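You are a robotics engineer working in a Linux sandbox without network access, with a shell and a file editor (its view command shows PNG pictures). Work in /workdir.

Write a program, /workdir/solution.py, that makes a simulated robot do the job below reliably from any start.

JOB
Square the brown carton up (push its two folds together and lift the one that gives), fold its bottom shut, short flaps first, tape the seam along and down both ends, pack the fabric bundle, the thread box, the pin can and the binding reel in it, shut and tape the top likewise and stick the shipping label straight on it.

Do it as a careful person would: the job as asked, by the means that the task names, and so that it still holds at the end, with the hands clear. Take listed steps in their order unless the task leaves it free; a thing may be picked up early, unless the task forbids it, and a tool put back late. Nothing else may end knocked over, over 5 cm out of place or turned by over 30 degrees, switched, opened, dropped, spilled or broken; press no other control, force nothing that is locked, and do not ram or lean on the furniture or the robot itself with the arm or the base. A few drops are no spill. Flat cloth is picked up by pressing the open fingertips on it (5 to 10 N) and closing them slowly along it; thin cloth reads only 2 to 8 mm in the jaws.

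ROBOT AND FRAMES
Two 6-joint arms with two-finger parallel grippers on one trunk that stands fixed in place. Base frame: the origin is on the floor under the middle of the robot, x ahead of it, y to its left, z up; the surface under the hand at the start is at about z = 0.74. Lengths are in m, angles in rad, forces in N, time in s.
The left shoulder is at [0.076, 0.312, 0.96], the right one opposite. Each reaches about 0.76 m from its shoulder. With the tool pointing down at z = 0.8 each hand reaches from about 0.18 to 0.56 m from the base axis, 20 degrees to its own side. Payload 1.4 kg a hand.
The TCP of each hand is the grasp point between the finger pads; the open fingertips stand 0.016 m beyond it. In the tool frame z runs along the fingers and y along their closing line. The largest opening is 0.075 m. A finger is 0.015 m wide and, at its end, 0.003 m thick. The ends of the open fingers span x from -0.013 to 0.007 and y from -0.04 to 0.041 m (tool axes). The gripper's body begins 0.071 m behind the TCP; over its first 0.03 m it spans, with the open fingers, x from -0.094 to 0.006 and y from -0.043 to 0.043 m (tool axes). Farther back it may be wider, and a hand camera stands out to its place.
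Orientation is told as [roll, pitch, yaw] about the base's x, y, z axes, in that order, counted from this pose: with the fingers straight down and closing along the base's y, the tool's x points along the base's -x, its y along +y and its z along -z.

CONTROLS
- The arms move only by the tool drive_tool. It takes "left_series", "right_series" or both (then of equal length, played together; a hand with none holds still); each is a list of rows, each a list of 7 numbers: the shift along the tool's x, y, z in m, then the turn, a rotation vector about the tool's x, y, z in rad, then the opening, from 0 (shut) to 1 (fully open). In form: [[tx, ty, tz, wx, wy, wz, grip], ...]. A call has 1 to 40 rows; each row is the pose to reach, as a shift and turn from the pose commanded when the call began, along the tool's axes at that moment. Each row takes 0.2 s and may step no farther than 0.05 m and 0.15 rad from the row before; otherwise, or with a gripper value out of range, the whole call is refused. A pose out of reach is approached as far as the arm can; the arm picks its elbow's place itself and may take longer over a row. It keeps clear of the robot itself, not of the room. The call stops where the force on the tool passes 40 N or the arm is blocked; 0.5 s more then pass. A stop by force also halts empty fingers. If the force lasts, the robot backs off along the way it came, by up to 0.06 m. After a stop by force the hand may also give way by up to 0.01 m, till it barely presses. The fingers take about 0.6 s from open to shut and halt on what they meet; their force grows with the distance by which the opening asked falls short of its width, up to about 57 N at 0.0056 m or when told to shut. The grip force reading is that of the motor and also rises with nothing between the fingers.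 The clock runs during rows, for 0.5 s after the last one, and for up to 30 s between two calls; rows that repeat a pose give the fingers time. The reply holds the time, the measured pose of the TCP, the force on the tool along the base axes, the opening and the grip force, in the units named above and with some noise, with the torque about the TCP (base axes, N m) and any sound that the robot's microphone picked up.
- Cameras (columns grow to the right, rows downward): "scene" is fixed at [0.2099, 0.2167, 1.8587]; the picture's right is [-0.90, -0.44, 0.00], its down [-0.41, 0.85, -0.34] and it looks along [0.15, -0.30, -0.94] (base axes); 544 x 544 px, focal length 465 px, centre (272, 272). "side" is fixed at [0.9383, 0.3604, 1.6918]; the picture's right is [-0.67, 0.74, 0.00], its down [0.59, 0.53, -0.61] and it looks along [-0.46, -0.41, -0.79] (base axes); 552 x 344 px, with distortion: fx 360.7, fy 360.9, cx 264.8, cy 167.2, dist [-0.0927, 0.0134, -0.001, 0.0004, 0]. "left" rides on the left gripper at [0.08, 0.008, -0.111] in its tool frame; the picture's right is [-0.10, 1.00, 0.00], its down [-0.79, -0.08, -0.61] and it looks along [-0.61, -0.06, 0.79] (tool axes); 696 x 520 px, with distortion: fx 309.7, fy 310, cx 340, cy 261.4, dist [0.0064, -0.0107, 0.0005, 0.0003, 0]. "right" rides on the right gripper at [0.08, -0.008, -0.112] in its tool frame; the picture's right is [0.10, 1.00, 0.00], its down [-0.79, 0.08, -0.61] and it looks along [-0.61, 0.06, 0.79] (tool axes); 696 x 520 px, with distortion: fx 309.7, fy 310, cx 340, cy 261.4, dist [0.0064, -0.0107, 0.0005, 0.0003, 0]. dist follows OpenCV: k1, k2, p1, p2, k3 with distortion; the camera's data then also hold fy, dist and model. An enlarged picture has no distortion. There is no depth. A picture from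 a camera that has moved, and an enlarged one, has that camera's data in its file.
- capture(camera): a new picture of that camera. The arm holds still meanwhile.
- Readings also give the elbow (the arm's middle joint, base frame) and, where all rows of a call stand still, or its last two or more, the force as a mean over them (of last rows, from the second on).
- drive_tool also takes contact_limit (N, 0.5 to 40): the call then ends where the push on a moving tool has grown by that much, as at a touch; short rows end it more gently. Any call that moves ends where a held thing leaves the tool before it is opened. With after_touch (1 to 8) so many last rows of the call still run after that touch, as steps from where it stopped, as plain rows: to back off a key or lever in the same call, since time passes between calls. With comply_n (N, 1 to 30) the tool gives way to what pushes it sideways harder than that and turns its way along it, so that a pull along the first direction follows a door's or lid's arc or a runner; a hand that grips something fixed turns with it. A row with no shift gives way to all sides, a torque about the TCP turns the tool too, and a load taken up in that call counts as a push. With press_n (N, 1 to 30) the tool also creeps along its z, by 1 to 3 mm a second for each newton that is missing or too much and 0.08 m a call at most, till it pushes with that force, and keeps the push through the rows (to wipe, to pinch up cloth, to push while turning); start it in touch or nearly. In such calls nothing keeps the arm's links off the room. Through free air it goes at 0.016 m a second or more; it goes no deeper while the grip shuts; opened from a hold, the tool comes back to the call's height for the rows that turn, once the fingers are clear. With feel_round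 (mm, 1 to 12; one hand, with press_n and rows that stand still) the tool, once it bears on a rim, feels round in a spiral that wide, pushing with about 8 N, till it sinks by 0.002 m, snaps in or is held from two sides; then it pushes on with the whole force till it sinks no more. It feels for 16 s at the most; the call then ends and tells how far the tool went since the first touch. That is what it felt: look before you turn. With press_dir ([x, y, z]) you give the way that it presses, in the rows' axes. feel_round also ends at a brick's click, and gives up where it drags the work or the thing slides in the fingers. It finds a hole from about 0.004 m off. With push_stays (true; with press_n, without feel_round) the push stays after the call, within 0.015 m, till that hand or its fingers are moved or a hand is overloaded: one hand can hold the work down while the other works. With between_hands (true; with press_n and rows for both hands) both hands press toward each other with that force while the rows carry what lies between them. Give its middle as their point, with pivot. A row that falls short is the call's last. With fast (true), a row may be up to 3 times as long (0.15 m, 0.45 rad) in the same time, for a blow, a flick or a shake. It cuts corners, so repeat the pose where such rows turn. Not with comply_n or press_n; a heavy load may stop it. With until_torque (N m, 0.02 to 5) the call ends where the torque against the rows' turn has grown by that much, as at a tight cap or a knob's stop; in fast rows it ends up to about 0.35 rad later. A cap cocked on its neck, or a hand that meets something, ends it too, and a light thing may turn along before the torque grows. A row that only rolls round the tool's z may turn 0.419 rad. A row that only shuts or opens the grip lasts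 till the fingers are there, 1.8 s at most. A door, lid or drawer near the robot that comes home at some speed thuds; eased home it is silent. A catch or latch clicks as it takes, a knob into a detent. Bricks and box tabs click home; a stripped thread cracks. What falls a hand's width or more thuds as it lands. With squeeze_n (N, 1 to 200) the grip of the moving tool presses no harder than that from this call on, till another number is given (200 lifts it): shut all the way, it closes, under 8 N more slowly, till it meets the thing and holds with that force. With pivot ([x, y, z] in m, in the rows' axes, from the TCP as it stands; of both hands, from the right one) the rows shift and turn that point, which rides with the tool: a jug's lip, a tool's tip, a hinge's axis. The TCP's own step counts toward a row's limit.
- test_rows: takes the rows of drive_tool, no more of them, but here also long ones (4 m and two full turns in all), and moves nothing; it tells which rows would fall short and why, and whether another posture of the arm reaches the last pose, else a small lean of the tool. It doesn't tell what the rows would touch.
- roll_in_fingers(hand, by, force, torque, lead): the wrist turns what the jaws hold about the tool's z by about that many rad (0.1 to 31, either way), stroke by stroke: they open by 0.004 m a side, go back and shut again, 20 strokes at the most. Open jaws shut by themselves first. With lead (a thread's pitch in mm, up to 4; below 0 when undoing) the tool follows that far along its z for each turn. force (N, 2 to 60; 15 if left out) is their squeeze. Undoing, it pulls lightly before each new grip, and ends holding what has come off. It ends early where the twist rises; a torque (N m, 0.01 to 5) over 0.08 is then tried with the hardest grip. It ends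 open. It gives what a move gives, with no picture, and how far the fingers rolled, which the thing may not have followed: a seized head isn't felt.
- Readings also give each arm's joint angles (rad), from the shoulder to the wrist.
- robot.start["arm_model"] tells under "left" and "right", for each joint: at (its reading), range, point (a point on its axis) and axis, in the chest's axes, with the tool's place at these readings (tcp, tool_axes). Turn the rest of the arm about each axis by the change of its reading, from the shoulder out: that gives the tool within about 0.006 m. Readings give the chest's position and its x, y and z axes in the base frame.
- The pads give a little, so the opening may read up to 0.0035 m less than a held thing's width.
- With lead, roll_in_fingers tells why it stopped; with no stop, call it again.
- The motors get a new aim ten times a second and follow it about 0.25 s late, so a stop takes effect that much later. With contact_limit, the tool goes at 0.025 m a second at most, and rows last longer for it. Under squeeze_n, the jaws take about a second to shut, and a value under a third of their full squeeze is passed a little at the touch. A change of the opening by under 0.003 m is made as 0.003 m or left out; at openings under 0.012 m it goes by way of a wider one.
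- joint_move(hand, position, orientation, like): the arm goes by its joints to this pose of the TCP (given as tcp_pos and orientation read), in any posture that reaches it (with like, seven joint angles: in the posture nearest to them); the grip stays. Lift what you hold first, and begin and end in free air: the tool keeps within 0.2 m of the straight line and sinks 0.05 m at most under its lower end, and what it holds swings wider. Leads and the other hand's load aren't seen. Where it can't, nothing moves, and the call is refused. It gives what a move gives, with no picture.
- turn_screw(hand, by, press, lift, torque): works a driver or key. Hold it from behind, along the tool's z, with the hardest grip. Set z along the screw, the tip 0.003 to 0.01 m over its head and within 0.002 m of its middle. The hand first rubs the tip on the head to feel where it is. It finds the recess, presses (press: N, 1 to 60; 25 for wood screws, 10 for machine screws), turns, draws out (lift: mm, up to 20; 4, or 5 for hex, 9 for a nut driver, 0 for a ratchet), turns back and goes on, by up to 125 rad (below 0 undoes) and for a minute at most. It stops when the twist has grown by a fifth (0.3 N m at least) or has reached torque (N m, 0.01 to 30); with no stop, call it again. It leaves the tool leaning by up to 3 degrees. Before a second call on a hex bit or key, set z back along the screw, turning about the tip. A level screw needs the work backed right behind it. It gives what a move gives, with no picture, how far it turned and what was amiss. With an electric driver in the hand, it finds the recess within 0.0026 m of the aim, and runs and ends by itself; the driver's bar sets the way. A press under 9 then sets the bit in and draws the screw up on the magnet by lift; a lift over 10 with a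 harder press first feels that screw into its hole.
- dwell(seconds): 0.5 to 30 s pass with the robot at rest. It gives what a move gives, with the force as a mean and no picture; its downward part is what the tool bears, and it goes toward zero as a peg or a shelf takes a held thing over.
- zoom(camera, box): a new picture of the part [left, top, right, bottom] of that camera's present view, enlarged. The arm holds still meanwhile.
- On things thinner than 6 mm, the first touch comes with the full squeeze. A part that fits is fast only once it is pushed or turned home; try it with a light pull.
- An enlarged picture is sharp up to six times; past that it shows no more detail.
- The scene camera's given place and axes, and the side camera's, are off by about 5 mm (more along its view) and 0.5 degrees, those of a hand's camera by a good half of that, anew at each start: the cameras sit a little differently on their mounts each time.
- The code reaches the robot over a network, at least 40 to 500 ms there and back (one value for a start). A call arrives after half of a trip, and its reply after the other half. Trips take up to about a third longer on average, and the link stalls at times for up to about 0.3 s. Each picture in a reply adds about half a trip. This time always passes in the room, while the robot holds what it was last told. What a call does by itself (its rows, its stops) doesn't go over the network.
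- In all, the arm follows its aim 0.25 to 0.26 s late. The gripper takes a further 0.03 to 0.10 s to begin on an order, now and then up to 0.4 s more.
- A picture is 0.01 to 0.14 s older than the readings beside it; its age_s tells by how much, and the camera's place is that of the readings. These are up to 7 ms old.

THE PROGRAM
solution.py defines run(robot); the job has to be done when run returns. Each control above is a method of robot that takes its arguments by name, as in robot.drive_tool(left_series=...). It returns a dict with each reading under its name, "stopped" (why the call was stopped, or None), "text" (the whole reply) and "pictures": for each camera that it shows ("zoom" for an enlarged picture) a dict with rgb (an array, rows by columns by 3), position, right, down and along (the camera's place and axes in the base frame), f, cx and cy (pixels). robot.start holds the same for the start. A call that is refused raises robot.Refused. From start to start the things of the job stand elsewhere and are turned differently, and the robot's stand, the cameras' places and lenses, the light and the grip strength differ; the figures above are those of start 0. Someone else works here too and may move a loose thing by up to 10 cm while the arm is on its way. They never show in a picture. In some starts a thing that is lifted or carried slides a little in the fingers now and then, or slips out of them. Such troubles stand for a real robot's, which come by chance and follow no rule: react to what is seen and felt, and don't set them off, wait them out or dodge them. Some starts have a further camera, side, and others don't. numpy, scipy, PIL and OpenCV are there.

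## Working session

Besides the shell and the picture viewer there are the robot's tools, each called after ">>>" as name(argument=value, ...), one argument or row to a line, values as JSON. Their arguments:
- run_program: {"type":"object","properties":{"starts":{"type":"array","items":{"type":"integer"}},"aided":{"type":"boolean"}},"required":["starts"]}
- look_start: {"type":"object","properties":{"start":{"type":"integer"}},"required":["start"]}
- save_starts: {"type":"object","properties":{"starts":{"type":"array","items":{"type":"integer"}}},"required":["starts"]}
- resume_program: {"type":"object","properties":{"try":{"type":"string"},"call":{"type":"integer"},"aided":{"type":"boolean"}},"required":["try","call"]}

Start 0 reads:
clock: 0.0
left_tcp_pos: [0.248, 0.4818, 1.0036]
left_orientation: [0.016, 0.002, 0.0]
left_ft_force: [-0.1, 0.5, -0.1]
left_ft_torque: [0.03, 0.0, 0.0]
left_opening: 0.0749
left_grasp_force: 0.2
left_joint angles: [-0.656, 0.08, 0.0, 1.649, 1.403, 1.583, -0.656]
left_elbow: [0.0929, 0.3251, 1.223]
right_tcp_pos: [0.3216, -0.091, 0.9557]
right_orientation: [-0.005, -0.007, 0.005]
right_ft_force: [-0.3, -0.6, 0.3]
right_ft_torque: [0.01, -0.01, 0.01]
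right_opening: 0.0749
right_grasp_force: 0.1
right_joint angles: [0.604, 0.377, 0.0, 1.47, 1.292, 1.58, 0.599]
right_elbow: [0.157, -0.233, 1.205]
chest position: [-0.0001, -0.0001, 0.9598]
chest axes: [[1.0, 0.0003, 0.0], [-0.0003, 1.0, 0.0], [0.0, 0.0, 1.0]]
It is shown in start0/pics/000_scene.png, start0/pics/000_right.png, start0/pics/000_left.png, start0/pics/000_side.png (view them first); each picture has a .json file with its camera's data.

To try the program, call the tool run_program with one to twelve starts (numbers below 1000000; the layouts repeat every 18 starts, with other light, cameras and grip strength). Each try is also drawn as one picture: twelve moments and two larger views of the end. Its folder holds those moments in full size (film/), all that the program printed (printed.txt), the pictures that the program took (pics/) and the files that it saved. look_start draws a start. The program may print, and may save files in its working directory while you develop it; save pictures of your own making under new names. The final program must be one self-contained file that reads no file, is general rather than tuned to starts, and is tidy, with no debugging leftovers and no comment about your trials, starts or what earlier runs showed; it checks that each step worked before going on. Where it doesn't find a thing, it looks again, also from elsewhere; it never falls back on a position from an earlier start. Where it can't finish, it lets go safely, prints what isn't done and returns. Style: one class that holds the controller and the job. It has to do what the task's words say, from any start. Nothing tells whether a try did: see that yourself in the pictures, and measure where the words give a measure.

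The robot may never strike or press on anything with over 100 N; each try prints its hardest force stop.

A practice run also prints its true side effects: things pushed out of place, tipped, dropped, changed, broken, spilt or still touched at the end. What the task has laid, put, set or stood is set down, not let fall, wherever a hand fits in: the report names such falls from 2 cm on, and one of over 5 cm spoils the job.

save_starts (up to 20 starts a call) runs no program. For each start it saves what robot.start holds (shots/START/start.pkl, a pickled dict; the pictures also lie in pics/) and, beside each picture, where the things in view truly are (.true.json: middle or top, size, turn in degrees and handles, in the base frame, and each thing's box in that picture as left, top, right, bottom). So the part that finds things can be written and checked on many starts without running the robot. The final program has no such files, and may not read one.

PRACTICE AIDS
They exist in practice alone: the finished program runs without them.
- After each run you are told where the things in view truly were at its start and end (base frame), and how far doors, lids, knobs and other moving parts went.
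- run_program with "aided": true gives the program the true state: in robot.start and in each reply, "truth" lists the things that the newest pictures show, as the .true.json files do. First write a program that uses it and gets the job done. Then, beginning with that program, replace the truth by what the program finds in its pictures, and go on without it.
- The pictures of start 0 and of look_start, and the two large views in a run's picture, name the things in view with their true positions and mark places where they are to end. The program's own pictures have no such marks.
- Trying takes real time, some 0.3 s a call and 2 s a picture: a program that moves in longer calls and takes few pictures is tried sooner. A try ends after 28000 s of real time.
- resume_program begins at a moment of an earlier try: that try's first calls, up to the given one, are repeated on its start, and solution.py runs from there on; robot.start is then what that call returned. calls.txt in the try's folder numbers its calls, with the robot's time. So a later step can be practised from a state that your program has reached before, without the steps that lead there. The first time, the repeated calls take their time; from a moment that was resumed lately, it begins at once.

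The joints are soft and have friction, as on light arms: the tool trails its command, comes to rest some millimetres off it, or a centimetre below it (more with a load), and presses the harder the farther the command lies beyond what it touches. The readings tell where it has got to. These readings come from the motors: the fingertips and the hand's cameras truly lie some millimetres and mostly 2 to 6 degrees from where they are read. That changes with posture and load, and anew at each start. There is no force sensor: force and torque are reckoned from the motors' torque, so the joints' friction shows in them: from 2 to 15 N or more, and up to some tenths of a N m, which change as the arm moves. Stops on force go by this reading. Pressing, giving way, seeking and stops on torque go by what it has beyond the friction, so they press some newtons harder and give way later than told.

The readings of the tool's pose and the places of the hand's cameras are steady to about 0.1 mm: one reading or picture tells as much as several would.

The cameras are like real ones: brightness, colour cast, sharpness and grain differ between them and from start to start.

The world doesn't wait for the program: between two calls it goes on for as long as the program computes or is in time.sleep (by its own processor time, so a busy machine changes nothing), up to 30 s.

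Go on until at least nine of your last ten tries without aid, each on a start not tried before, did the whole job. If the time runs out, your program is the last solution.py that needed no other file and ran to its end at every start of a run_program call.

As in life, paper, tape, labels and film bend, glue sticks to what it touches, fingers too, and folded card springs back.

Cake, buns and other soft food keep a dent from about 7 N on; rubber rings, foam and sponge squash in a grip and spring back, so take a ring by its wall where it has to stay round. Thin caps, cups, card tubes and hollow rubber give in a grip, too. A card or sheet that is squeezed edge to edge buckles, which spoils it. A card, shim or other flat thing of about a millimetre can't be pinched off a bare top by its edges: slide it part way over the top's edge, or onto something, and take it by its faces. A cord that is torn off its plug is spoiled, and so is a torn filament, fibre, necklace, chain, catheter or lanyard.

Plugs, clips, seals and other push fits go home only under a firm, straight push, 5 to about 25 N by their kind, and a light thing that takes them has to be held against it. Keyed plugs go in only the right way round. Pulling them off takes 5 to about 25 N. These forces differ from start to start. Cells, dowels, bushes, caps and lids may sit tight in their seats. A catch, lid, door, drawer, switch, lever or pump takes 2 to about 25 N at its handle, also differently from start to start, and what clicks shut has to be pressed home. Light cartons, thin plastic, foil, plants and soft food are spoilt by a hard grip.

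```bash
cd /workdir; ls -laR . | head -50; cat start0/pics/*.json; nproc; free -g; python3 -V
```

```text
.:
total 16
drwxr-xr-x  4 agent agent 4096 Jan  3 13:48 .
drwxr-xr-x 22 root  root  4096 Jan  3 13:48 ..
drwxr-xr-x  2 agent agent 4096 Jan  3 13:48 pics
drwxr-xr-x  3 agent agent 4096 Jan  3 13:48 start0

./pics:
total 8
drwxr-xr-x 2 agent agent 4096 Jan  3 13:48 .
drwxr-xr-x 4 agent agent 4096 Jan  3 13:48 ..

./start0:
total 12
drwxr-xr-x 3 agent agent 4096 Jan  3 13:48 .
drwxr-xr-x 4 agent agent 4096 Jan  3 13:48 ..
drwxr-xr-x 2 agent agent 4096 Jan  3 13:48 pics

./start0/pics:
total 1640
drwxr-xr-x 2 agent agent   4096 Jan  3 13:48 .
drwxr-xr-x 3 agent agent   4096 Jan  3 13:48 ..
-rw-r--r-- 1 agent agent    277 Jan  1  1970 000_left.json
-rw-r--r-- 1 agent agent 417078 Jan  1  1970 000_left.png
-rw-r--r-- 1 agent agent    277 Jan  1  1970 000_right.json
-rw-r--r-- 1 agent agent 431131 Jan  1  1970 000_right.png
-rw-r--r-- 1 agent agent    198 Jan  1  1970 000_scene.json
-rw-r--r-- 1 agent agent 506690 Jan  1  1970 000_scene.png
-rw-r--r-- 1 agent agent    275 Jan  1  1970 000_side.json
-rw-r--r-- 1 agent agent 292759 Jan  1  1970 000_side.png
{"position": [0.1681, 0.4883, 1.1163], "right": [0.0961, 0.9953, 0.0153], "down": [0.7886, -0.0855, 0.6089], "along": [0.6073, -0.0464, -0.7931], "f": 309.7, "cx": 340.0, "cy": 261.4, "fy": 310.0, "dist": [0.0064, -0.0107, 0.0005, 0.0003, 0], "model": "radial", "age_s": 0.033}{"position": [0.2398, -0.099, 1.0655], "right": [-0.1041, 0.9945, -0.0053], "down": [0.7829, 0.0852, 0.6163], "along": [0.6133, 0.0601, -0.7876], "f": 309.7, "cx": 340.0, "cy": 261.4, "fy": 310.0, "dist": [0.0064, -0.0107, 0.0005, 0.0003, 0], "model": "radial", "age_s": 0.022}{"position": [0.2099, 0.2167, 1.8587], "right": [-0.8986, -0.4387, 0.0], "down":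 [-0.4132, 0.8465, -0.3356], "along": [0.1472, -0.3016, -0.942], "f": 465.0, "cx": 272.0, "cy": 272.0, "age_s": 0.051}{"position": [0.9383, 0.3604, 1.6918], "right": [-0.6694, 0.7429, 0.0], "down": [0.5858, 0.5279, -0.615], "along": [-0.4569, -0.4117, -0.7885], "f": 360.7, "cx": 264.8, "cy": 167.2, "fy": 360.9, "dist": [-0.0927, 0.0134, -0.001, 0.0004, 0], "model": "radial", "age_s": 0.088}2
               total        used        free      shared  buff/cache   available
Mem:               3           0           3           0           0           3
Swap:              0           0           0
Python 3.13.15
```

View /workdir/start0/pics/000_scene.png

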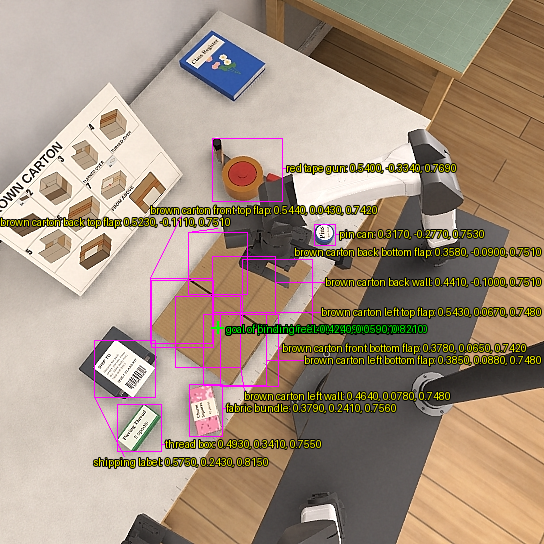

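View /workdir/start0/pics/000_right.png

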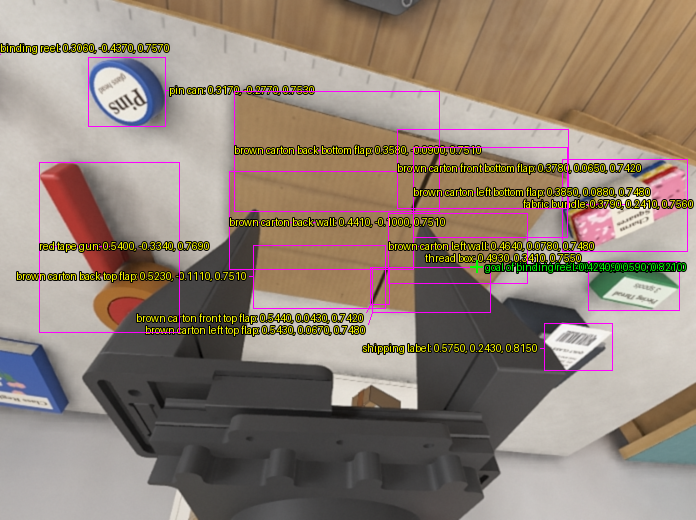

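View /workdir/start0/pics/000_left.png

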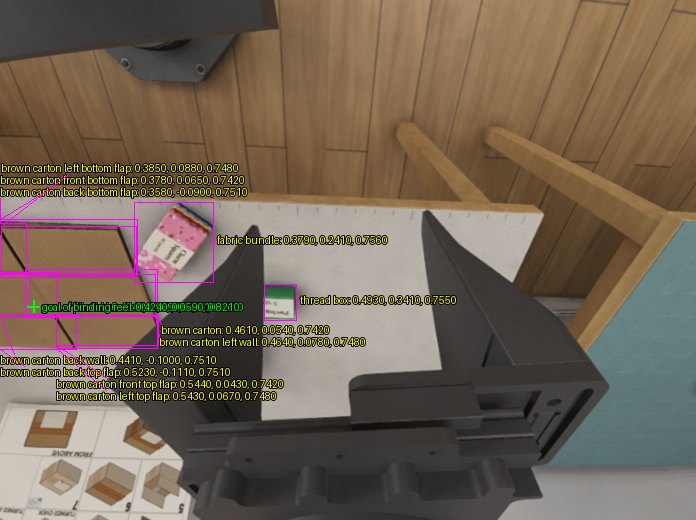

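View /workdir/start0/pics/000_side.png

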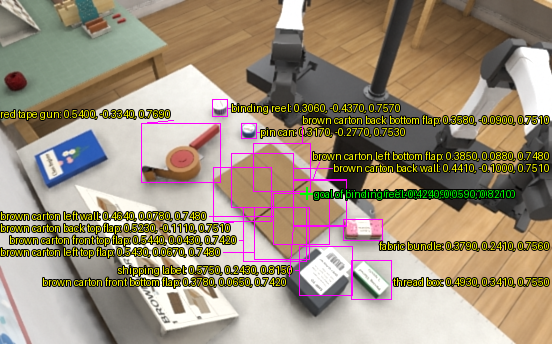

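>>> save_starts(
  starts=[0,1,2,3,4,5,6,7,8,9,10,11,12,13,14,15,16,17],
)

```text
shots/0: start.pkl, pics/000_scene.true.json, pics/000_right.true.json, pics/000_left.true.json, pics/000_side.true.json
shots/1: start.pkl, pics/000_scene.true.json, pics/000_right.true.json, pics/000_left.true.json, pics/000_side.true.json
shots/2: start.pkl, pics/000_scene.true.json, pics/000_right.true.json, pics/000_left.true.json, pics/000_side.true.json
shots/3: start.pkl, pics/000_scene.true.json, pics/000_right.true.json, pics/000_left.true.json, pics/000_side.true.json
shots/4: start.pkl, pics/000_scene.true.json, pics/000_right.true.json, pics/000_left.true.json, pics/000_side.true.json
shots/5: start.pkl, pics/000_scene.true.json, pics/000_right.true.json, pics/000_left.true.json, pics/000_side.true.json
shots/6: start.pkl, pics/000_scene.true.json, pics/000_right.true.json, pics/000_left.true.json, pics/000_side.true.json
shots/7: start.pkl, pics/000_scene.true.json, pics/000_right.true.json, pics/000_left.true.json, pics/000_side.true.json
shots/8: start.pkl, pics/000_scene.true.json, pics/000_right.true.json, pics/000_left.true.json, pics/000_side.true.json
shots/9: start.pkl, pics/000_scene.true.json, pics/000_right.true.json, pics/000_left.true.json, pics/000_side.true.json
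shots/10: start.pkl, pics/000_scene.true.json, pics/000_right.true.json, pics/000_left.true.json, pics/000_side.true.json
shots/11: start.pkl, pics/000_scene.true.json, pics/000_right.true.json, pics/000_left.true.json, pics/000_side.true.json
shots/12: start.pkl, pics/000_scene.true.json, pics/000_right.true.json, pics/000_left.true.json, pics/000_side.true.json
shots/13: start.pkl, pics/000_scene.true.json, pics/000_right.true.json, pics/000_left.true.json, pics/000_side.true.json
shots/14: start.pkl, pics/000_scene.true.json, pics/000_right.true.json, pics/000_left.true.json, pics/000_side.true.json
shots/15: start.pkl, pics/000_scene.true.json, pics/000_right.true.json, pics/000_left.true.json, pics/000_side.true.json
shots/16: start.pkl, pics/000_scene.true.json, pics/000_right.true.json, pics/000_left.true.json, pics/000_side.true.json
shots/17: start.pkl, pics/000_scene.true.json, pics/000_right.true.json, pics/000_left.true.json, pics/000_side.true.json
```

```bash
cd /workdir; ls -R shots/0; python3 -c "
import json
d=json.load(open('shots/0/pics/000_scene.true.json'))
for t in (d if isinstance(d,list) else d.items()): print(t)
"; python3 -c "
import pickle
d=pickle.load(open('shots/0/start.pkl','rb'))
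for k,v in d.items():
    if k!='pictures': print(k,':',v)
print({k:{a:(b if a!='rgb' else b.shape) for a,b in v.items()} for k,v in d['pictures'].items()})
"; pip list 2>/dev/null
```

```text
shots/0:
pics
start.pkl

shots/0/pics:
000_left.json
000_left.png
000_left.true.json
000_right.json
000_right.png
000_right.true.json
000_scene.json
000_scene.png
000_scene.true.json
000_side.json
000_side.png
000_side.true.json
('time_s', 0.0)
('things', [{'name': 'brown carton', 'centre': [0.461, 0.054, 0.742], 'size': [0.203, 0.087, 0.004], 'yaw': -98.0, 'tilt': 0, 'foot_top_z': [0.74, 0.743]}, {'name': 'fabric bundle', 'centre': [0.379, 0.241, 0.756], 'size': [0.104, 0.053, 0.033], 'yaw': -48.0, 'tilt': 0, 'foot_top_z': [0.74, 0.773], 'box': [189, 384, 222, 436]}, {'name': 'brown carton inside', 'top': [0.424, 0.059, 0.821], 'size': [0.191, 0.144], 'yaw': -98.0}, {'name': 'thread box', 'centre': [0.493, 0.341, 0.755], 'size': [0.09, 0.046, 0.03], 'yaw': -98.0, 'tilt': 0, 'foot_top_z': [0.74, 0.77], 'box': [117, 404, 161, 451]}, {'name': 'pin can', 'centre': [0.317, -0.277, 0.753], 'size': [0.052, 0.052, 0.026], 'yaw': -61.0, 'tilt': 0, 'foot_top_z': [0.74, 0.766], 'box': [314, 224, 335, 245]}, {'name': 'binding reel', 'centre': [0.306, -0.437, 0.757], 'size': [0.055, 0.054, 0.034], 'yaw': 66.0, 'tilt': 0, 'foot_top_z': [0.74, 0.774]}, {'name': 'shipping label', 'centre': [0.575, 0.243, 0.815], 'size': [0.076, 0.114, 0.0], 'yaw': -98.0, 'tilt': 0, 'foot_top_z': [0.814, 0.816], 'box': [94, 340, 155, 397]}, {'name': 'brown carton back bottom flap', 'centre': [0.358, -0.09, 0.751], 'handles': [[0.323, -0.118, 0.751]], 'moves': 'turns', 'axis': [-0.13, -0.99, 0.0], 'pivot': [0.397, -0.095, 0.751], 'now': 0.0, 'shut_open': [90.0, 0.0], 'box': [242, 259, 312, 331]}, {'name': 'brown carton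 back wall', 'centre': [0.441, -0.1, 0.751], 'moves': 'turns', 'axis': [-0.99, 0.13, 0.0], 'pivot': [0.427, -0.201, 0.749], 'now': 178.0, 'shut_open': [90.0, 0.0], 'box': [212, 256, 275, 314]}, {'name': 'brown carton front bottom flap', 'centre': [0.378, 0.065, 0.742], 'handles': [[0.352, 0.102, 0.742]], 'moves': 'turns', 'axis': [0.13, 0.99, 0.0], 'pivot': [0.418, 0.06, 0.742], 'now': 0.0, 'shut_open': [90.0, 0.0], 'box': [220, 314, 278, 386]}, {'name': 'brown carton left bottom flap', 'centre': [0.385, 0.088, 0.748], 'handles': [[0.351, 0.067, 0.749]], 'moves': 'turns', 'axis': [-0.13, -0.99, 0.03], 'pivot': [0.425, 0.083, 0.748], 'now': 0.0, 'shut_open': [90.0, 0.0], 'box': [203, 314, 266, 385]}, {'name': 'brown carton back top flap', 'centre': [0.523, -0.111, 0.751], 'handles': [[0.554, -0.115, 0.751]], 'moves': 'turns', 'axis': [0.13, 0.99, 0.0], 'pivot': [0.484, -0.106, 0.751], 'now': 0.0, 'shut_open': [90.0, 0.0], 'box': [188, 232, 247, 294]}, {'name': 'brown carton left wall', 'centre': [0.464, 0.078, 0.748], 'moves': 'turns', 'axis': [-0.99, 0.13, 0.0], 'pivot': [0.454, 0.0, 0.749], 'now': 2.0, 'shut_open': [90.0, 0.0], 'box': [175, 296, 240, 367]}, {'name': 'brown carton front top flap', 'centre': [0.544, 0.043, 0.742], 'handles': [[0.575, 0.039, 0.742]], 'moves': 'turns', 'axis': [-0.13, -0.99, 0.0], 'pivot': [0.504, 0.048, 0.742], 'now': 0.0, 'shut_open': [90.0, 0.0], 'box': [150, 278, 212, 343]}, {'name': 'brown carton left top flap', 'centre': [0.543, 0.067, 0.748], 'handles': [[0.574, 0.063, 0.748]], 'moves': 'turns', 'axis': [0.13, 0.99, -0.03], 'pivot': [0.504, 0.072, 0.748], 'now': 0.0, 'shut_open': [90.0, 0.0], 'box': [151, 280, 213, 347]}, {'name': 'red tape gun', 'centre': [0.54, -0.334, 0.769], 'size': [0.307, 0.125, 0.058], 'yaw': 2.0, 'tilt': 0, 'foot_top_z':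 [0.74, 0.798], 'handles': [[0.447, -0.355, 0.769]], 'box': [212, 138, 282, 201]}])
stopped : None
text : clock: 0.0
left_tcp_pos: [0.248, 0.4818, 1.0036]
left_orientation: [0.016, 0.002, 0.0]
left_ft_force: [-0.1, 0.5, -0.1]
left_ft_torque: [0.03, 0.0, 0.0]
left_opening: 0.0749
left_grasp_force: 0.2
left_joint angles: [-0.656, 0.08, 0.0, 1.649, 1.403, 1.583, -0.656]
left_elbow: [0.0929, 0.3251, 1.223]
right_tcp_pos: [0.3216, -0.091, 0.9557]
right_orientation: [-0.005, -0.007, 0.005]
right_ft_force: [-0.3, -0.6, 0.3]
right_ft_torque: [0.01, -0.01, 0.01]
right_opening: 0.0749
right_grasp_force: 0.1
right_joint angles: [0.604, 0.377, 0.0, 1.47, 1.292, 1.58, 0.599]
right_elbow: [0.157, -0.233, 1.205]
chest position: [-0.0001, -0.0001, 0.9598]
chest axes: [[1.0, 0.0003, 0.0], [-0.0003, 1.0, 0.0], [0.0, 0.0, 1.0]]
clock : 0.0
left_tcp_pos : [0.248, 0.4818, 1.0036]
left_orientation : [0.016, 0.002, 0.0]
left_ft_force : [-0.1, 0.5, -0.1]
left_ft_torque : [0.03, 0.0, 0.0]
left_opening : 0.0749
left_grasp_force : 0.2
left_joint angles : [-0.656, 0.08, 0.0, 1.649, 1.403, 1.583, -0.656]
left_elbow : [0.0929, 0.3251, 1.223]
right_tcp_pos : [0.3216, -0.091, 0.9557]
right_orientation : [-0.005, -0.007, 0.005]
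right_ft_force : [-0.3, -0.6, 0.3]
right_ft_torque : [0.01, -0.01, 0.01]
right_opening : 0.0749
right_grasp_force : 0.1
right_joint angles : [0.604, 0.377, 0.0, 1.47, 1.292, 1.58, 0.599]
right_elbow : [0.157, -0.233, 1.205]
chest position : [-0.0001, -0.0001, 0.9598]
chest axes : [[1.0, 0.0003, 0.0], [-0.0003, 1.0, 0.0], [0.0, 0.0, 1.0]]
arm_model : {'left': {'at': [-0.65659, 0.08046, 0.0, 1.64881, 1.40342, 1.58389, -0.65607], 'range': [[-2.58309, 3.01942], [-1.53589, 2.05949], [0.0, 0.0], [0.03491, 3.05433], [-1.53589, 1.53589], [0.03491, 3.10669], [-2.05949, 2.05949]], 'point': [[0.06, 0.3, -0.0409], [0.0759, 0.3122, 0.0], [0.0759, 0.3122, 0.0], [0.0927, 0.3251, 0.2631], [0.2918, 0.4786, 0.2837], [0.3236, 0.5031, 0.2101], [0.2923, 0.4796, 0.1744]], 'axis': [[0.0, 0.0, -1.0], [-0.6104, 0.7921, 0.0], [0.0, 0.0, 0.0], [-0.6104, 0.7921, 0.0], [-0.6104, 0.7921, 0.0], [0.7921, 0.6103, 0.0088], [0.001, -0.0157, 0.9999]], 'slides': [False, False, False, False, False, False, False], 'tcp': [0.2481, 0.4816, 0.0435], 'tool_axes': [[-1.0, -0.0005, 0.001], [-0.0005, 0.9999, 0.0157], [-0.001, 0.0157, -0.9999]]}, 'right': {'at': [0.60406, 0.37734, 0.0, 1.46922, 1.29154, 1.57865, 0.5983], 'range': [[-2.58309, 3.01942], [-1.53589, 2.05949], [0.0, 0.0], [0.03491, 3.05433], [-1.53589, 1.53589], [0.03491, 3.10669], [-2.05949, 2.05949]], 'point': [[0.06, -0.3, -0.0409], [0.0764, -0.2886, 0.0], [0.0764, -0.2886, 0.0], [0.1565, -0.2334, 0.2454], [0.364, -0.0902, 0.2364], [0.3967, -0.0677, 0.1626], [0.3645, -0.0902, 0.1271]], 'axis': [[0.0, 0.0, 1.0], [-0.5679, 0.8231, 0.0], [0.0, 0.0, 0.0], [-0.5679, 0.8231, 0.0], [-0.5679, 0.8231, 0.0], [-0.8231, -0.5679, -0.0034], [0.0073, -0.0046, -1.0]], 'slides': [False, False, False, False, False, False, False], 'tcp': [0.3214, -0.0911, -0.0042], 'tool_axes':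 [[-1.0, -0.0056, -0.0073], [-0.0056, 1.0, -0.0046], [0.0073, -0.0046, -1.0]]}}
{'scene': {'position': array([0.2099, 0.2167, 1.8587]), 'right': array([-0.8986, -0.4387,  0.    ]), 'down': array([-0.4132,  0.8465, -0.3356]), 'along': array([ 0.1472, -0.3016, -0.942 ]), 'f': 465.0, 'cx': 272.0, 'cy': 272.0, 'age_s': 0.051, 'rgb': (544, 544, 3)}, 'right': {'position': array([ 0.2398, -0.099 ,  1.0655]), 'right': array([-0.1041,  0.9945, -0.0053]), 'down': array([0.7829, 0.0852, 0.6163]), 'along': array([ 0.6133,  0.0601, -0.7876]), 'f': 309.7, 'cx': 340.0, 'cy': 261.4, 'fy': 310.0, 'dist': array([ 0.0064, -0.0107,  0.0005,  0.0003,  0.    ]), 'model': 'radial', 'age_s': 0.022, 'rgb': (520, 696, 3)}, 'left': {'position': array([0.1681, 0.4883, 1.1163]), 'right': array([0.0961, 0.9953, 0.0153]), 'down': array([ 0.7886, -0.0855,  0.6089]), 'along': array([ 0.6073, -0.0464, -0.7931]), 'f': 309.7, 'cx': 340.0, 'cy': 261.4, 'fy': 310.0, 'dist': array([ 0.0064, -0.0107,  0.0005,  0.0003,  0.    ]), 'model': 'radial', 'age_s': 0.033, 'rgb': (520, 696, 3)}, 'side': {'position': array([0.9383, 0.3604, 1.6918]), 'right': array([-0.6694,  0.7429,  0.    ]), 'down': array([ 0.5858,  0.5279, -0.615 ]), 'along': array([-0.4569, -0.4117, -0.7885]), 'f': 360.7, 'cx': 264.8, 'cy': 167.2, 'fy': 360.9, 'dist': array([-0.0927,  0.0134, -0.001 ,  0.0004,  0.    ]), 'model': 'radial', 'age_s': 0.088, 'rgb': (344, 552, 3)}}
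```

```bash
cd /workdir; python3 -c "
import json,pickle
for s in range(18):
    things={}
    import glob
    for f in glob.glob(f'shots/{s}/pics/*.true.json'):
        for t in json.load(open(f))['things']: things[t['name']]=t
    d=pickle.load(open(f'shots/{s}/start.pkl','rb'))
    print('=====',s, list(d['pictures']), 'L',d['left_tcp_pos'],'R',d['right_tcp_pos'], 'chest', d['chest position'], 'scene', d['pictures']['scene']['position'], d['pictures']['scene']['f'])
    for n,t in things.items():
        if 'flap' in n and 'front top' not in n: continue
        print('  ',n, t.get('centre',t.get('top')), t.get('size'), t.get('yaw'), t.get('handles',''), t.get('pivot',''), t.get('now',''))
"; python3 -c "
import importlib.metadata as m
print([ (d.name,d.version) for d in m.distributions()])"
```

```text
===== 0 ['scene', 'right', 'left', 'side'] L [0.248, 0.4818, 1.0036] R [0.3216, -0.091, 0.9557] chest [-0.0001, -0.0001, 0.9598] scene [0.2099 0.2167 1.8587] 465.0
   brown carton [0.461, 0.054, 0.742] [0.203, 0.087, 0.004] -98.0   
   fabric bundle [0.379, 0.241, 0.756] [0.104, 0.053, 0.033] -48.0   
   brown carton inside [0.424, 0.059, 0.821] [0.191, 0.144] -98.0   
   thread box [0.493, 0.341, 0.755] [0.09, 0.046, 0.03] -98.0   
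   pin can [0.317, -0.277, 0.753] [0.052, 0.052, 0.026] -61.0   
   binding reel [0.306, -0.437, 0.757] [0.055, 0.054, 0.034] 66.0   
   shipping label [0.575, 0.243, 0.815] [0.076, 0.114, 0.0] -98.0   
   brown carton back wall [0.441, -0.1, 0.751] None None  [0.427, -0.201, 0.749] 178.0
   brown carton left wall [0.464, 0.078, 0.748] None None  [0.454, 0.0, 0.749] 2.0
   brown carton front top flap [0.544, 0.043, 0.742] None None [[0.575, 0.039, 0.742]] [0.504, 0.048, 0.742] 0.0
   red tape gun [0.54, -0.334, 0.769] [0.307, 0.125, 0.058] 2.0 [[0.447, -0.355, 0.769]]  
===== 1 ['scene', 'right', 'left', 'side'] L [0.3208, 0.2785, 0.9557] R [0.2722, -0.0066, 0.9561] chest [0.0002, -0.0001, 0.9599] scene [0.3151 0.2035 1.8202] 434.9
   brown carton [0.429, 0.179, 0.742] [0.203, 0.087, 0.004] -57.0   
   fabric bundle [0.265, 0.421, 0.756] [0.104, 0.053, 0.033] -73.0   
   brown carton inside [0.397, 0.158, 0.821] [0.191, 0.144] -57.0   
   thread box [0.398, 0.448, 0.755] [0.09, 0.046, 0.03] -110.0   
   pin can [0.427, -0.296, 0.753] [0.052, 0.052, 0.026] -135.0   
   binding reel [0.397, -0.185, 0.757] [0.055, 0.054, 0.034] 115.0   
   shipping label [0.538, 0.452, 0.815] [0.076, 0.114, 0.0] -113.0   
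   brown carton left wall [0.416, 0.199, 0.748] None None  [0.458, 0.133, 0.749] 2.0
   brown carton front top flap [0.499, 0.224, 0.742] None None [[0.525, 0.241, 0.742]] [0.466, 0.202, 0.742] 0.0
   brown carton back wall [0.513, 0.048, 0.751] None None  [0.568, -0.038, 0.749] 178.0
   label feeder [0.561, 0.441, 0.777] [0.12, 0.118, 0.075] -113.0   
===== 2 ['scene', 'right', 'left', 'side'] L [0.2428, 0.4912, 0.9546] R [0.3169, -0.0977, 0.9559] chest [0.0, -0.0, 0.9602] scene [0.3962 0.2009 1.8803] 600.1
   brown carton [0.49, 0.083, 0.742] [0.203, 0.087, 0.004] -75.0   
   fabric bundle [0.476, 0.303, 0.756] [0.104, 0.053, 0.033] 105.0   
   brown carton inside [0.454, 0.073, 0.821] [0.191, 0.144] -75.0   
   thread box [0.567, 0.275, 0.755] [0.09, 0.046, 0.03] -106.0   
   pin can [0.441, -0.234, 0.753] [0.052, 0.052, 0.026] -104.0   
   binding reel [0.41, -0.359, 0.757] [0.055, 0.054, 0.034] -60.0   
   shipping label [0.65, 0.255, 0.815] [0.076, 0.114, 0.0] -96.0   
   brown carton back wall [0.532, -0.068, 0.751] None None  [0.558, -0.165, 0.749] 178.0
   brown carton left wall [0.484, 0.106, 0.748] None None  [0.505, 0.03, 0.749] 2.0
   brown carton front top flap [0.571, 0.105, 0.742] None None [[0.601, 0.113, 0.742]] [0.532, 0.094, 0.742] 0.0
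===== 3 ['scene', 'right', 'left', 'side'] L [0.289, 0.4236, 0.9964] R [0.2893, -0.1668, 0.9847] chest [0.0, 0.0001, 0.9599] scene [0.2925 0.0047 1.8741] 604.7
   brown carton [0.545, -0.106, 0.742] [0.203, 0.087, 0.004] -126.0   
   fabric bundle [0.432, 0.191, 0.756] [0.104, 0.053, 0.033] -159.0   
   brown carton inside [0.514, -0.084, 0.821] [0.191, 0.144] -126.0   
   thread box [0.42, 0.054, 0.755] [0.09, 0.046, 0.03] -120.0   
   pin can [0.344, -0.315, 0.753] [0.052, 0.052, 0.026] -68.0   
   binding reel [0.292, -0.455, 0.757] [0.055, 0.054, 0.034] 132.0   
   shipping label [0.659, 0.099, 0.815] [0.076, 0.114, 0.0] -133.0   
   brown carton back wall [0.453, -0.232, 0.751] None None  [0.393, -0.314, 0.749] 178.0
   brown carton left wall [0.558, -0.087, 0.748] None None  [0.513, -0.15, 0.749] 2.0
   brown carton front top flap [0.612, -0.155, 0.742] None None [[0.637, -0.173, 0.742]] [0.58, -0.131, 0.742] 0.0
===== 4 ['scene', 'right', 'left', 'side'] L [0.3665, 0.2114, 0.9563] R [0.2618, -0.0728, 0.9775] chest [-0.0002, 0.0001, 0.96] scene [0.374  0.2361 1.8034] 493.9
   brown carton [0.449, 0.078, 0.742] [0.203, 0.087, 0.004] -89.0   
   fabric bundle [0.431, 0.345, 0.756] [0.104, 0.053, 0.033] -139.0   
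   brown carton inside [0.411, 0.078, 0.821] [0.191, 0.144] -89.0   
   thread box [0.568, 0.265, 0.755] [0.09, 0.046, 0.03] -95.0   
   pin can [0.378, -0.235, 0.753] [0.052, 0.052, 0.026] -85.0   
   binding reel [0.378, -0.338, 0.757] [0.055, 0.054, 0.034] -12.0   
   shipping label [0.672, 0.247, 0.815] [0.076, 0.114, 0.0] -115.0   
   brown carton left wall [0.449, 0.102, 0.748] None None  [0.45, 0.024, 0.749] 2.0
   brown carton back wall [0.451, -0.077, 0.751] None None  [0.453, -0.179, 0.749] 178.0
   brown carton front top flap [0.532, 0.08, 0.742] None None [[0.564, 0.08, 0.742]] [0.493, 0.079, 0.742] 0.0
   label feeder [0.696, 0.236, 0.777] [0.12, 0.118, 0.075] -115.0   
===== 5 ['scene', 'right', 'left', 'side'] L [0.2475, 0.5936, 0.9558] R [0.3018, -0.3941, 0.9555] chest [-0.0, 0.0, 0.96] scene [0.3292 0.1343 1.906 ] 452.9
   brown carton [0.499, 0.164, 0.742] [0.203, 0.087, 0.004] -90.0   
   fabric bundle [0.415, 0.359, 0.756] [0.104, 0.053, 0.033] 75.0   
   brown carton inside [0.462, 0.164, 0.821] [0.191, 0.144] -90.0   
   thread box [0.518, 0.42, 0.755] [0.09, 0.046, 0.03] -93.0   
   pin can [0.438, -0.167, 0.753] [0.052, 0.052, 0.026] -144.0   
   binding reel [0.44, -0.312, 0.757] [0.055, 0.054, 0.034] 58.0   
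   shipping label [0.635, 0.4, 0.815] [0.076, 0.114, 0.0] -76.0   
===== 6 ['scene', 'right', 'left', 'side'] L [0.2916, 0.2639, 0.9943] R [0.2673, -0.0592, 0.956] chest [0.0001, 0.0002, 0.96] scene [ 0.2642 -0.0527  1.7657] 597.6
   brown carton [0.505, 0.148, 0.742] [0.203, 0.087, 0.004] -85.0   
   fabric bundle [0.358, 0.318, 0.756] [0.104, 0.053, 0.033] -87.0   
   brown carton inside [0.467, 0.145, 0.821] [0.191, 0.144] -85.0   
   thread box [0.486, 0.345, 0.755] [0.09, 0.046, 0.03] -91.0   
   pin can [0.461, -0.346, 0.753] [0.052, 0.052, 0.026] -111.0   
   binding reel [0.399, -0.196, 0.757] [0.055, 0.054, 0.034] -11.0   
   shipping label [0.576, 0.357, 0.815] [0.076, 0.114, 0.0] -85.0   
   brown carton back wall [0.517, -0.007, 0.751] None None  [0.525, -0.108, 0.749] 178.0
   brown carton left wall [0.503, 0.172, 0.748] None None  [0.509, 0.094, 0.749] 2.0
   label feeder [0.602, 0.359, 0.777] [0.12, 0.118, 0.075] -85.0   
===== 7 ['scene', 'right', 'left', 'side'] L [0.3115, 0.3362, 1.0245] R [0.2715, 0.0051, 0.9566] chest [0.0001, 0.0, 0.96] scene [ 0.2962 -0.1289  1.7932] 577.4
   brown carton [0.461, 0.269, 0.742] [0.203, 0.087, 0.004] -78.0   
   fabric bundle [0.33, 0.446, 0.756] [0.104, 0.053, 0.033] -74.0   
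   brown carton inside [0.425, 0.262, 0.821] [0.191, 0.144] -78.0   
   thread box [0.419, 0.462, 0.755] [0.09, 0.046, 0.03] -84.0   
   pin can [0.412, -0.06, 0.753] [0.052, 0.052, 0.026] 99.0   
   binding reel [0.416, -0.18, 0.757] [0.055, 0.054, 0.034] -67.0   
   shipping label [0.507, 0.485, 0.815] [0.076, 0.114, 0.0] -78.0   
   brown carton left wall [0.457, 0.292, 0.748] None None  [0.472, 0.216, 0.749] 2.0
   brown carton back wall [0.493, 0.116, 0.751] None None  [0.513, 0.017, 0.749] 178.0
   label feeder [0.533, 0.49, 0.777] [0.12, 0.118, 0.075] -78.0   
   brown carton front top flap [0.543, 0.286, 0.742] None None [[0.574, 0.292, 0.742]] [0.504, 0.278, 0.742] 0.0
===== 8 ['scene', 'right', 'left', 'side'] L [0.304, 0.3131, 0.9548] R [0.2695, -0.0399, 0.9569] chest [-0.0, -0.0001, 0.9599] scene [0.3903 0.2153 1.8438] 525.9
   brown carton [0.551, 0.139, 0.742] [0.203, 0.087, 0.004] -111.0   
   fabric bundle [0.411, 0.406, 0.756] [0.104, 0.053, 0.033] 69.0   
   brown carton inside [0.516, 0.153, 0.821] [0.191, 0.144] -111.0   
   thread box [0.508, 0.41, 0.755] [0.09, 0.046, 0.03] -86.0   
   pin can [0.408, -0.163, 0.753] [0.052, 0.052, 0.026] 148.0   
   binding reel [0.403, -0.258, 0.757] [0.055, 0.054, 0.034] -123.0   
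   shipping label [0.597, 0.444, 0.815] [0.076, 0.114, 0.0] -77.0   
   brown carton right wall [0.486, -0.028, 0.744] None None  [0.515, 0.045, 0.743] 2.0
   brown carton back wall [0.495, -0.006, 0.751] None None  [0.458, -0.101, 0.749] 178.0
   brown carton left wall [0.56, 0.161, 0.748] None None  [0.532, 0.089, 0.749] 2.0
   label feeder [0.622, 0.45, 0.777] [0.12, 0.118, 0.075] -77.0   
===== 9 ['scene', 'right', 'left', 'side'] L [0.2851, 0.5671, 0.9563] R [0.3164, -0.1019, 0.956] chest [-0.0001, -0.0, 0.9599] scene [ 0.2579 -0.056   1.9033] 515.4
   brown carton [0.456, 0.074, 0.742] [0.203, 0.087, 0.004] -90.0   
   fabric bundle [0.356, 0.354, 0.756] [0.104, 0.053, 0.033] -99.0   
   brown carton inside [0.418, 0.074, 0.821] [0.191, 0.144] -90.0   
   thread box [0.44, 0.332, 0.755] [0.09, 0.046, 0.03] 73.0   
   pin can [0.331, -0.262, 0.753] [0.052, 0.052, 0.026] -1.0   
   binding reel [0.333, -0.344, 0.757] [0.055, 0.054, 0.034] -143.0   
   shipping label [0.543, 0.277, 0.815] [0.076, 0.114, 0.0] -90.0   
   brown carton back wall [0.457, -0.082, 0.751] None None  [0.458, -0.183, 0.749] 178.0
   brown carton left wall [0.456, 0.098, 0.748] None None  [0.456, 0.02, 0.749] 2.0
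   brown carton front top flap [0.539, 0.075, 0.742] None None [[0.571, 0.075, 0.742]] [0.5, 0.075, 0.742] 0.0
   red tape gun [0.588, -0.299, 0.769] [0.307, 0.125, 0.058] 10.0 [[0.499, -0.333, 0.769]]  
===== 10 ['scene', 'right', 'left', 'side'] L [0.2018, 0.6171, 0.9561] R [0.2721, 0.0248, 0.9564] chest [-0.0001, 0.0001, 0.96] scene [0.3647 0.0723 1.886 ] 426.7
   brown carton [0.516, 0.256, 0.742] [0.203, 0.087, 0.004] -86.0   
   fabric bundle [0.41, 0.45, 0.756] [0.104, 0.053, 0.033] -82.0   
   brown carton inside [0.478, 0.254, 0.821] [0.191, 0.144] -86.0   
   thread box [0.5, 0.453, 0.755] [0.09, 0.046, 0.03] -92.0   
   pin can [0.399, -0.073, 0.753] [0.052, 0.052, 0.026] 116.0   
   binding reel [0.435, -0.223, 0.757] [0.055, 0.054, 0.034] -34.0   
   shipping label [0.591, 0.464, 0.815] [0.076, 0.114, 0.0] -86.0   
   brown carton back wall [0.526, 0.101, 0.751] None None  [0.533, 0.0, 0.749] 178.0
   brown carton left wall [0.514, 0.28, 0.748] None None  [0.519, 0.202, 0.749] 2.0
===== 11 ['scene', 'right', 'left', 'side'] L [0.3081, 0.2959, 0.9546] R [0.2725, 0.0056, 0.9815] chest [0.0001, 0.0001, 0.9599] scene [0.3106 0.3757 1.773 ] 456.9
   brown carton [0.536, 0.155, 0.742] [0.203, 0.087, 0.004] -112.0   
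   fabric bundle [0.29, 0.394, 0.756] [0.104, 0.053, 0.033] 111.0   
   brown carton inside [0.501, 0.169, 0.821] [0.191, 0.144] -112.0   
   thread box [0.337, 0.273, 0.755] [0.09, 0.046, 0.03] -86.0   
   pin can [0.419, -0.115, 0.753] [0.052, 0.052, 0.026] -60.0   
   binding reel [0.475, -0.225, 0.757] [0.055, 0.054, 0.034] -65.0   
   shipping label [0.479, 0.455, 0.815] [0.076, 0.114, 0.0] -91.0   
   brown carton back wall [0.477, 0.01, 0.751] None None  [0.44, -0.084, 0.749] 178.0
   label feeder [0.505, 0.454, 0.777] [0.12, 0.118, 0.075] -91.0   
   brown carton left wall [0.544, 0.177, 0.748] None None  [0.515, 0.104, 0.749] 2.0
===== 12 ['scene', 'right', 'left', 'side'] L [0.3056, 0.2489, 1.0284] R [0.3134, -0.1038, 0.956] chest [0.0, 0.0, 0.9599] scene [ 0.3596 -0.1789  1.8269] 563.2
   brown carton [0.529, 0.113, 0.742] [0.203, 0.087, 0.004] -92.0   
   fabric bundle [0.444, 0.317, 0.756] [0.104, 0.053, 0.033] -88.0   
   brown carton inside [0.491, 0.115, 0.821] [0.191, 0.144] -92.0   
   thread box [0.534, 0.31, 0.755] [0.09, 0.046, 0.03] -98.0   
   pin can [0.394, -0.249, 0.753] [0.052, 0.052, 0.026] -139.0   
   binding reel [0.389, -0.336, 0.757] [0.055, 0.054, 0.034] 57.0   
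   shipping label [0.625, 0.311, 0.815] [0.076, 0.114, 0.0] -92.0   
   brown carton back wall [0.522, -0.043, 0.751] None None  [0.518, -0.144, 0.749] 178.0
   brown carton left wall [0.53, 0.137, 0.748] None None  [0.526, 0.059, 0.749] 2.0
   brown carton front top flap [0.612, 0.11, 0.742] None None [[0.643, 0.108, 0.742]] [0.572, 0.111, 0.742] 0.0
===== 13 ['scene', 'right', 'left', 'side'] L [0.2603, 0.4692, 0.9549] R [0.3031, -0.1422, 1.0226] chest [0.0, 0.0, 0.96] scene [0.2416 0.2325 1.8647] 643.0
   brown carton [0.491, -0.038, 0.742] [0.203, 0.087, 0.004] -88.0   
   fabric bundle [0.422, 0.315, 0.756] [0.104, 0.053, 0.033] -84.0   
   brown carton inside [0.454, -0.039, 0.821] [0.191, 0.144] -88.0   
   thread box [0.502, 0.276, 0.755] [0.09, 0.046, 0.03] -89.0   
   pin can [0.34, -0.222, 0.753] [0.052, 0.052, 0.026] -51.0   
   binding reel [0.329, -0.363, 0.757] [0.055, 0.054, 0.034] 93.0   
   shipping label [0.608, 0.281, 0.815] [0.076, 0.114, 0.0] -102.0   
   brown carton back wall [0.498, -0.193, 0.751] None None  [0.502, -0.295, 0.749] 178.0
   brown carton right wall [0.499, -0.217, 0.744] None None  [0.495, -0.139, 0.743] 2.0
   brown carton left wall [0.49, -0.014, 0.748] None None  [0.493, -0.092, 0.749] 2.0
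===== 14 ['scene', 'right', 'left', 'side'] L [0.3133, 0.2407, 0.9946] R [0.2658, -0.0692, 1.0079] chest [0.0, 0.0001, 0.9601] scene [0.4107 0.3901 1.8162] 454.3
   brown carton [0.516, 0.067, 0.742] [0.203, 0.087, 0.004] -67.0   
   fabric bundle [0.509, 0.45, 0.756] [0.104, 0.053, 0.033] 23.0   
   brown carton inside [0.481, 0.053, 0.821] [0.191, 0.144] -67.0   
   thread box [0.574, 0.257, 0.755] [0.09, 0.046, 0.03] -94.0   
   pin can [0.399, -0.131, 0.753] [0.052, 0.052, 0.026] 34.0   
   binding reel [0.38, -0.292, 0.757] [0.055, 0.054, 0.034] -103.0   
   shipping label [0.696, 0.252, 0.815] [0.076, 0.114, 0.0] -69.0   
   brown carton left wall [0.507, 0.089, 0.748] None None  [0.537, 0.017, 0.749] 2.0
   brown carton back wall [0.576, -0.077, 0.751] None None  [0.615, -0.17, 0.749] 178.0
   brown carton front top flap [0.593, 0.099, 0.742] None None [[0.621, 0.111, 0.742]] [0.556, 0.084, 0.742] 0.0
===== 15 ['scene', 'right', 'left', 'side'] L [0.2743, 0.4422, 0.998] R [0.3448, -0.1901, 0.9553] chest [0.0001, -0.0, 0.96] scene [0.1777 0.18   1.8561] 334.9
   brown carton [0.459, -0.006, 0.742] [0.203, 0.087, 0.004] -102.0   
   fabric bundle [0.628, 0.018, 0.756] [0.104, 0.053, 0.033] 80.0   
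   brown carton inside [0.422, 0.002, 0.821] [0.191, 0.144] -102.0   
   thread box [0.497, 0.188, 0.755] [0.09, 0.046, 0.03] -108.0   
   pin can [0.3, -0.307, 0.753] [0.052, 0.052, 0.026] -102.0   
   binding reel [0.244, -0.455, 0.757] [0.055, 0.054, 0.034] 177.0   
   shipping label [0.587, 0.174, 0.815] [0.076, 0.114, 0.0] -102.0   
   brown carton back wall [0.427, -0.158, 0.751] None None  [0.406, -0.257, 0.749] 178.0
   brown carton left wall [0.464, 0.018, 0.748] None None  [0.448, -0.059, 0.749] 2.0
   brown carton front top flap [0.541, -0.023, 0.742] None None [[0.571, -0.029, 0.742]] [0.502, -0.015, 0.742] 0.0
   red tape gun [0.508, -0.398, 0.769] [0.307, 0.125, 0.058] -2.0 [[0.414, -0.412, 0.769]]  
===== 16 ['scene', 'right', 'left', 'side'] L [0.3342, 0.2083, 0.9549] R [0.2648, -0.0702, 1.0123] chest [0.0, 0.0002, 0.9601] scene [ 0.329  -0.0555  1.8261] 583.8
   brown carton [0.484, 0.08, 0.742] [0.203, 0.087, 0.004] -98.0   
   fabric bundle [0.419, 0.29, 0.756] [0.104, 0.053, 0.033] -94.0   
   brown carton inside [0.447, 0.085, 0.821] [0.191, 0.144] -98.0   
   thread box [0.508, 0.275, 0.755] [0.09, 0.046, 0.03] -104.0   
   pin can [0.347, -0.233, 0.753] [0.052, 0.052, 0.026] -98.0   
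   binding reel [0.34, -0.339, 0.757] [0.055, 0.054, 0.034] -108.0   
   shipping label [0.599, 0.268, 0.815] [0.076, 0.114, 0.0] -98.0   
   brown carton left wall [0.487, 0.103, 0.748] None None  [0.476, 0.026, 0.749] 2.0
   brown carton back wall [0.462, -0.075, 0.751] None None  [0.449, -0.175, 0.749] 178.0
   brown carton front top flap [0.566, 0.068, 0.742] None None [[0.597, 0.064, 0.742]] [0.527, 0.074, 0.742] 0.0
   label feeder [0.624, 0.264, 0.777] [0.12, 0.118, 0.075] -98.0   
===== 17 ['scene', 'right', 'left', 'side'] L [0.3455, 0.2653, 0.9552] R [0.323, -0.0773, 0.9563] chest [-0.0001, -0.0001, 0.96] scene [0.2457 0.1233 1.8363] 435.5
   brown carton [0.473, 0.062, 0.742] [0.203, 0.087, 0.004] -107.0   
   fabric bundle [0.392, 0.315, 0.756] [0.104, 0.053, 0.033] -156.0   
   brown carton inside [0.437, 0.073, 0.821] [0.191, 0.144] -107.0   
   thread box [0.502, 0.271, 0.755] [0.09, 0.046, 0.03] -95.0   
   pin can [0.314, -0.215, 0.753] [0.052, 0.052, 0.026] -69.0   
   binding reel [0.297, -0.307, 0.757] [0.055, 0.054, 0.034] -115.0   
   shipping label [0.596, 0.237, 0.815] [0.076, 0.114, 0.0] -97.0   
   brown carton back wall [0.426, -0.087, 0.751] None None  [0.396, -0.184, 0.749] 178.0
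   brown carton left wall [0.48, 0.085, 0.748] None None  [0.457, 0.01, 0.749] 2.0
   label feeder [0.622, 0.233, 0.777] [0.12, 0.118, 0.075] -97.0   
   brown carton front top flap [0.552, 0.037, 0.742] None None [[0.582, 0.028, 0.742]] [0.514, 0.049, 0.742] 0.0
[('opencv-python-headless', '4.12.0.88'), ('PyOpenGL', '3.1.10'), ('scipy', '1.16.1'), ('pillow', '12.3.0'), ('fsspec', '2024.12.0'), ('numpy', '2.3.5'), ('absl-py', '2.2.2'), ('glfw', '2.10.0'), ('mujoco', '3.10.0'), ('etils', '1.12.0'), ('typing_extensions', '4.15.0'), ('importlib_resources', '6.4.4'), ('zipp', '3.21.0')]
```

```bash
cd /workdir; mkdir -p v; python3 -c "
from PIL import Image
for k in range(3):
    W=Image.new('RGB',(544*3,544*2))
    for i in range(6):
        W.paste(Image.open(f'shots/{k*6+i}/pics/000_scene.png'),(544*(i%3),544*(i//3)))
    W.save(f'v/all{k}.png')
"
```

```text
(no output)
```

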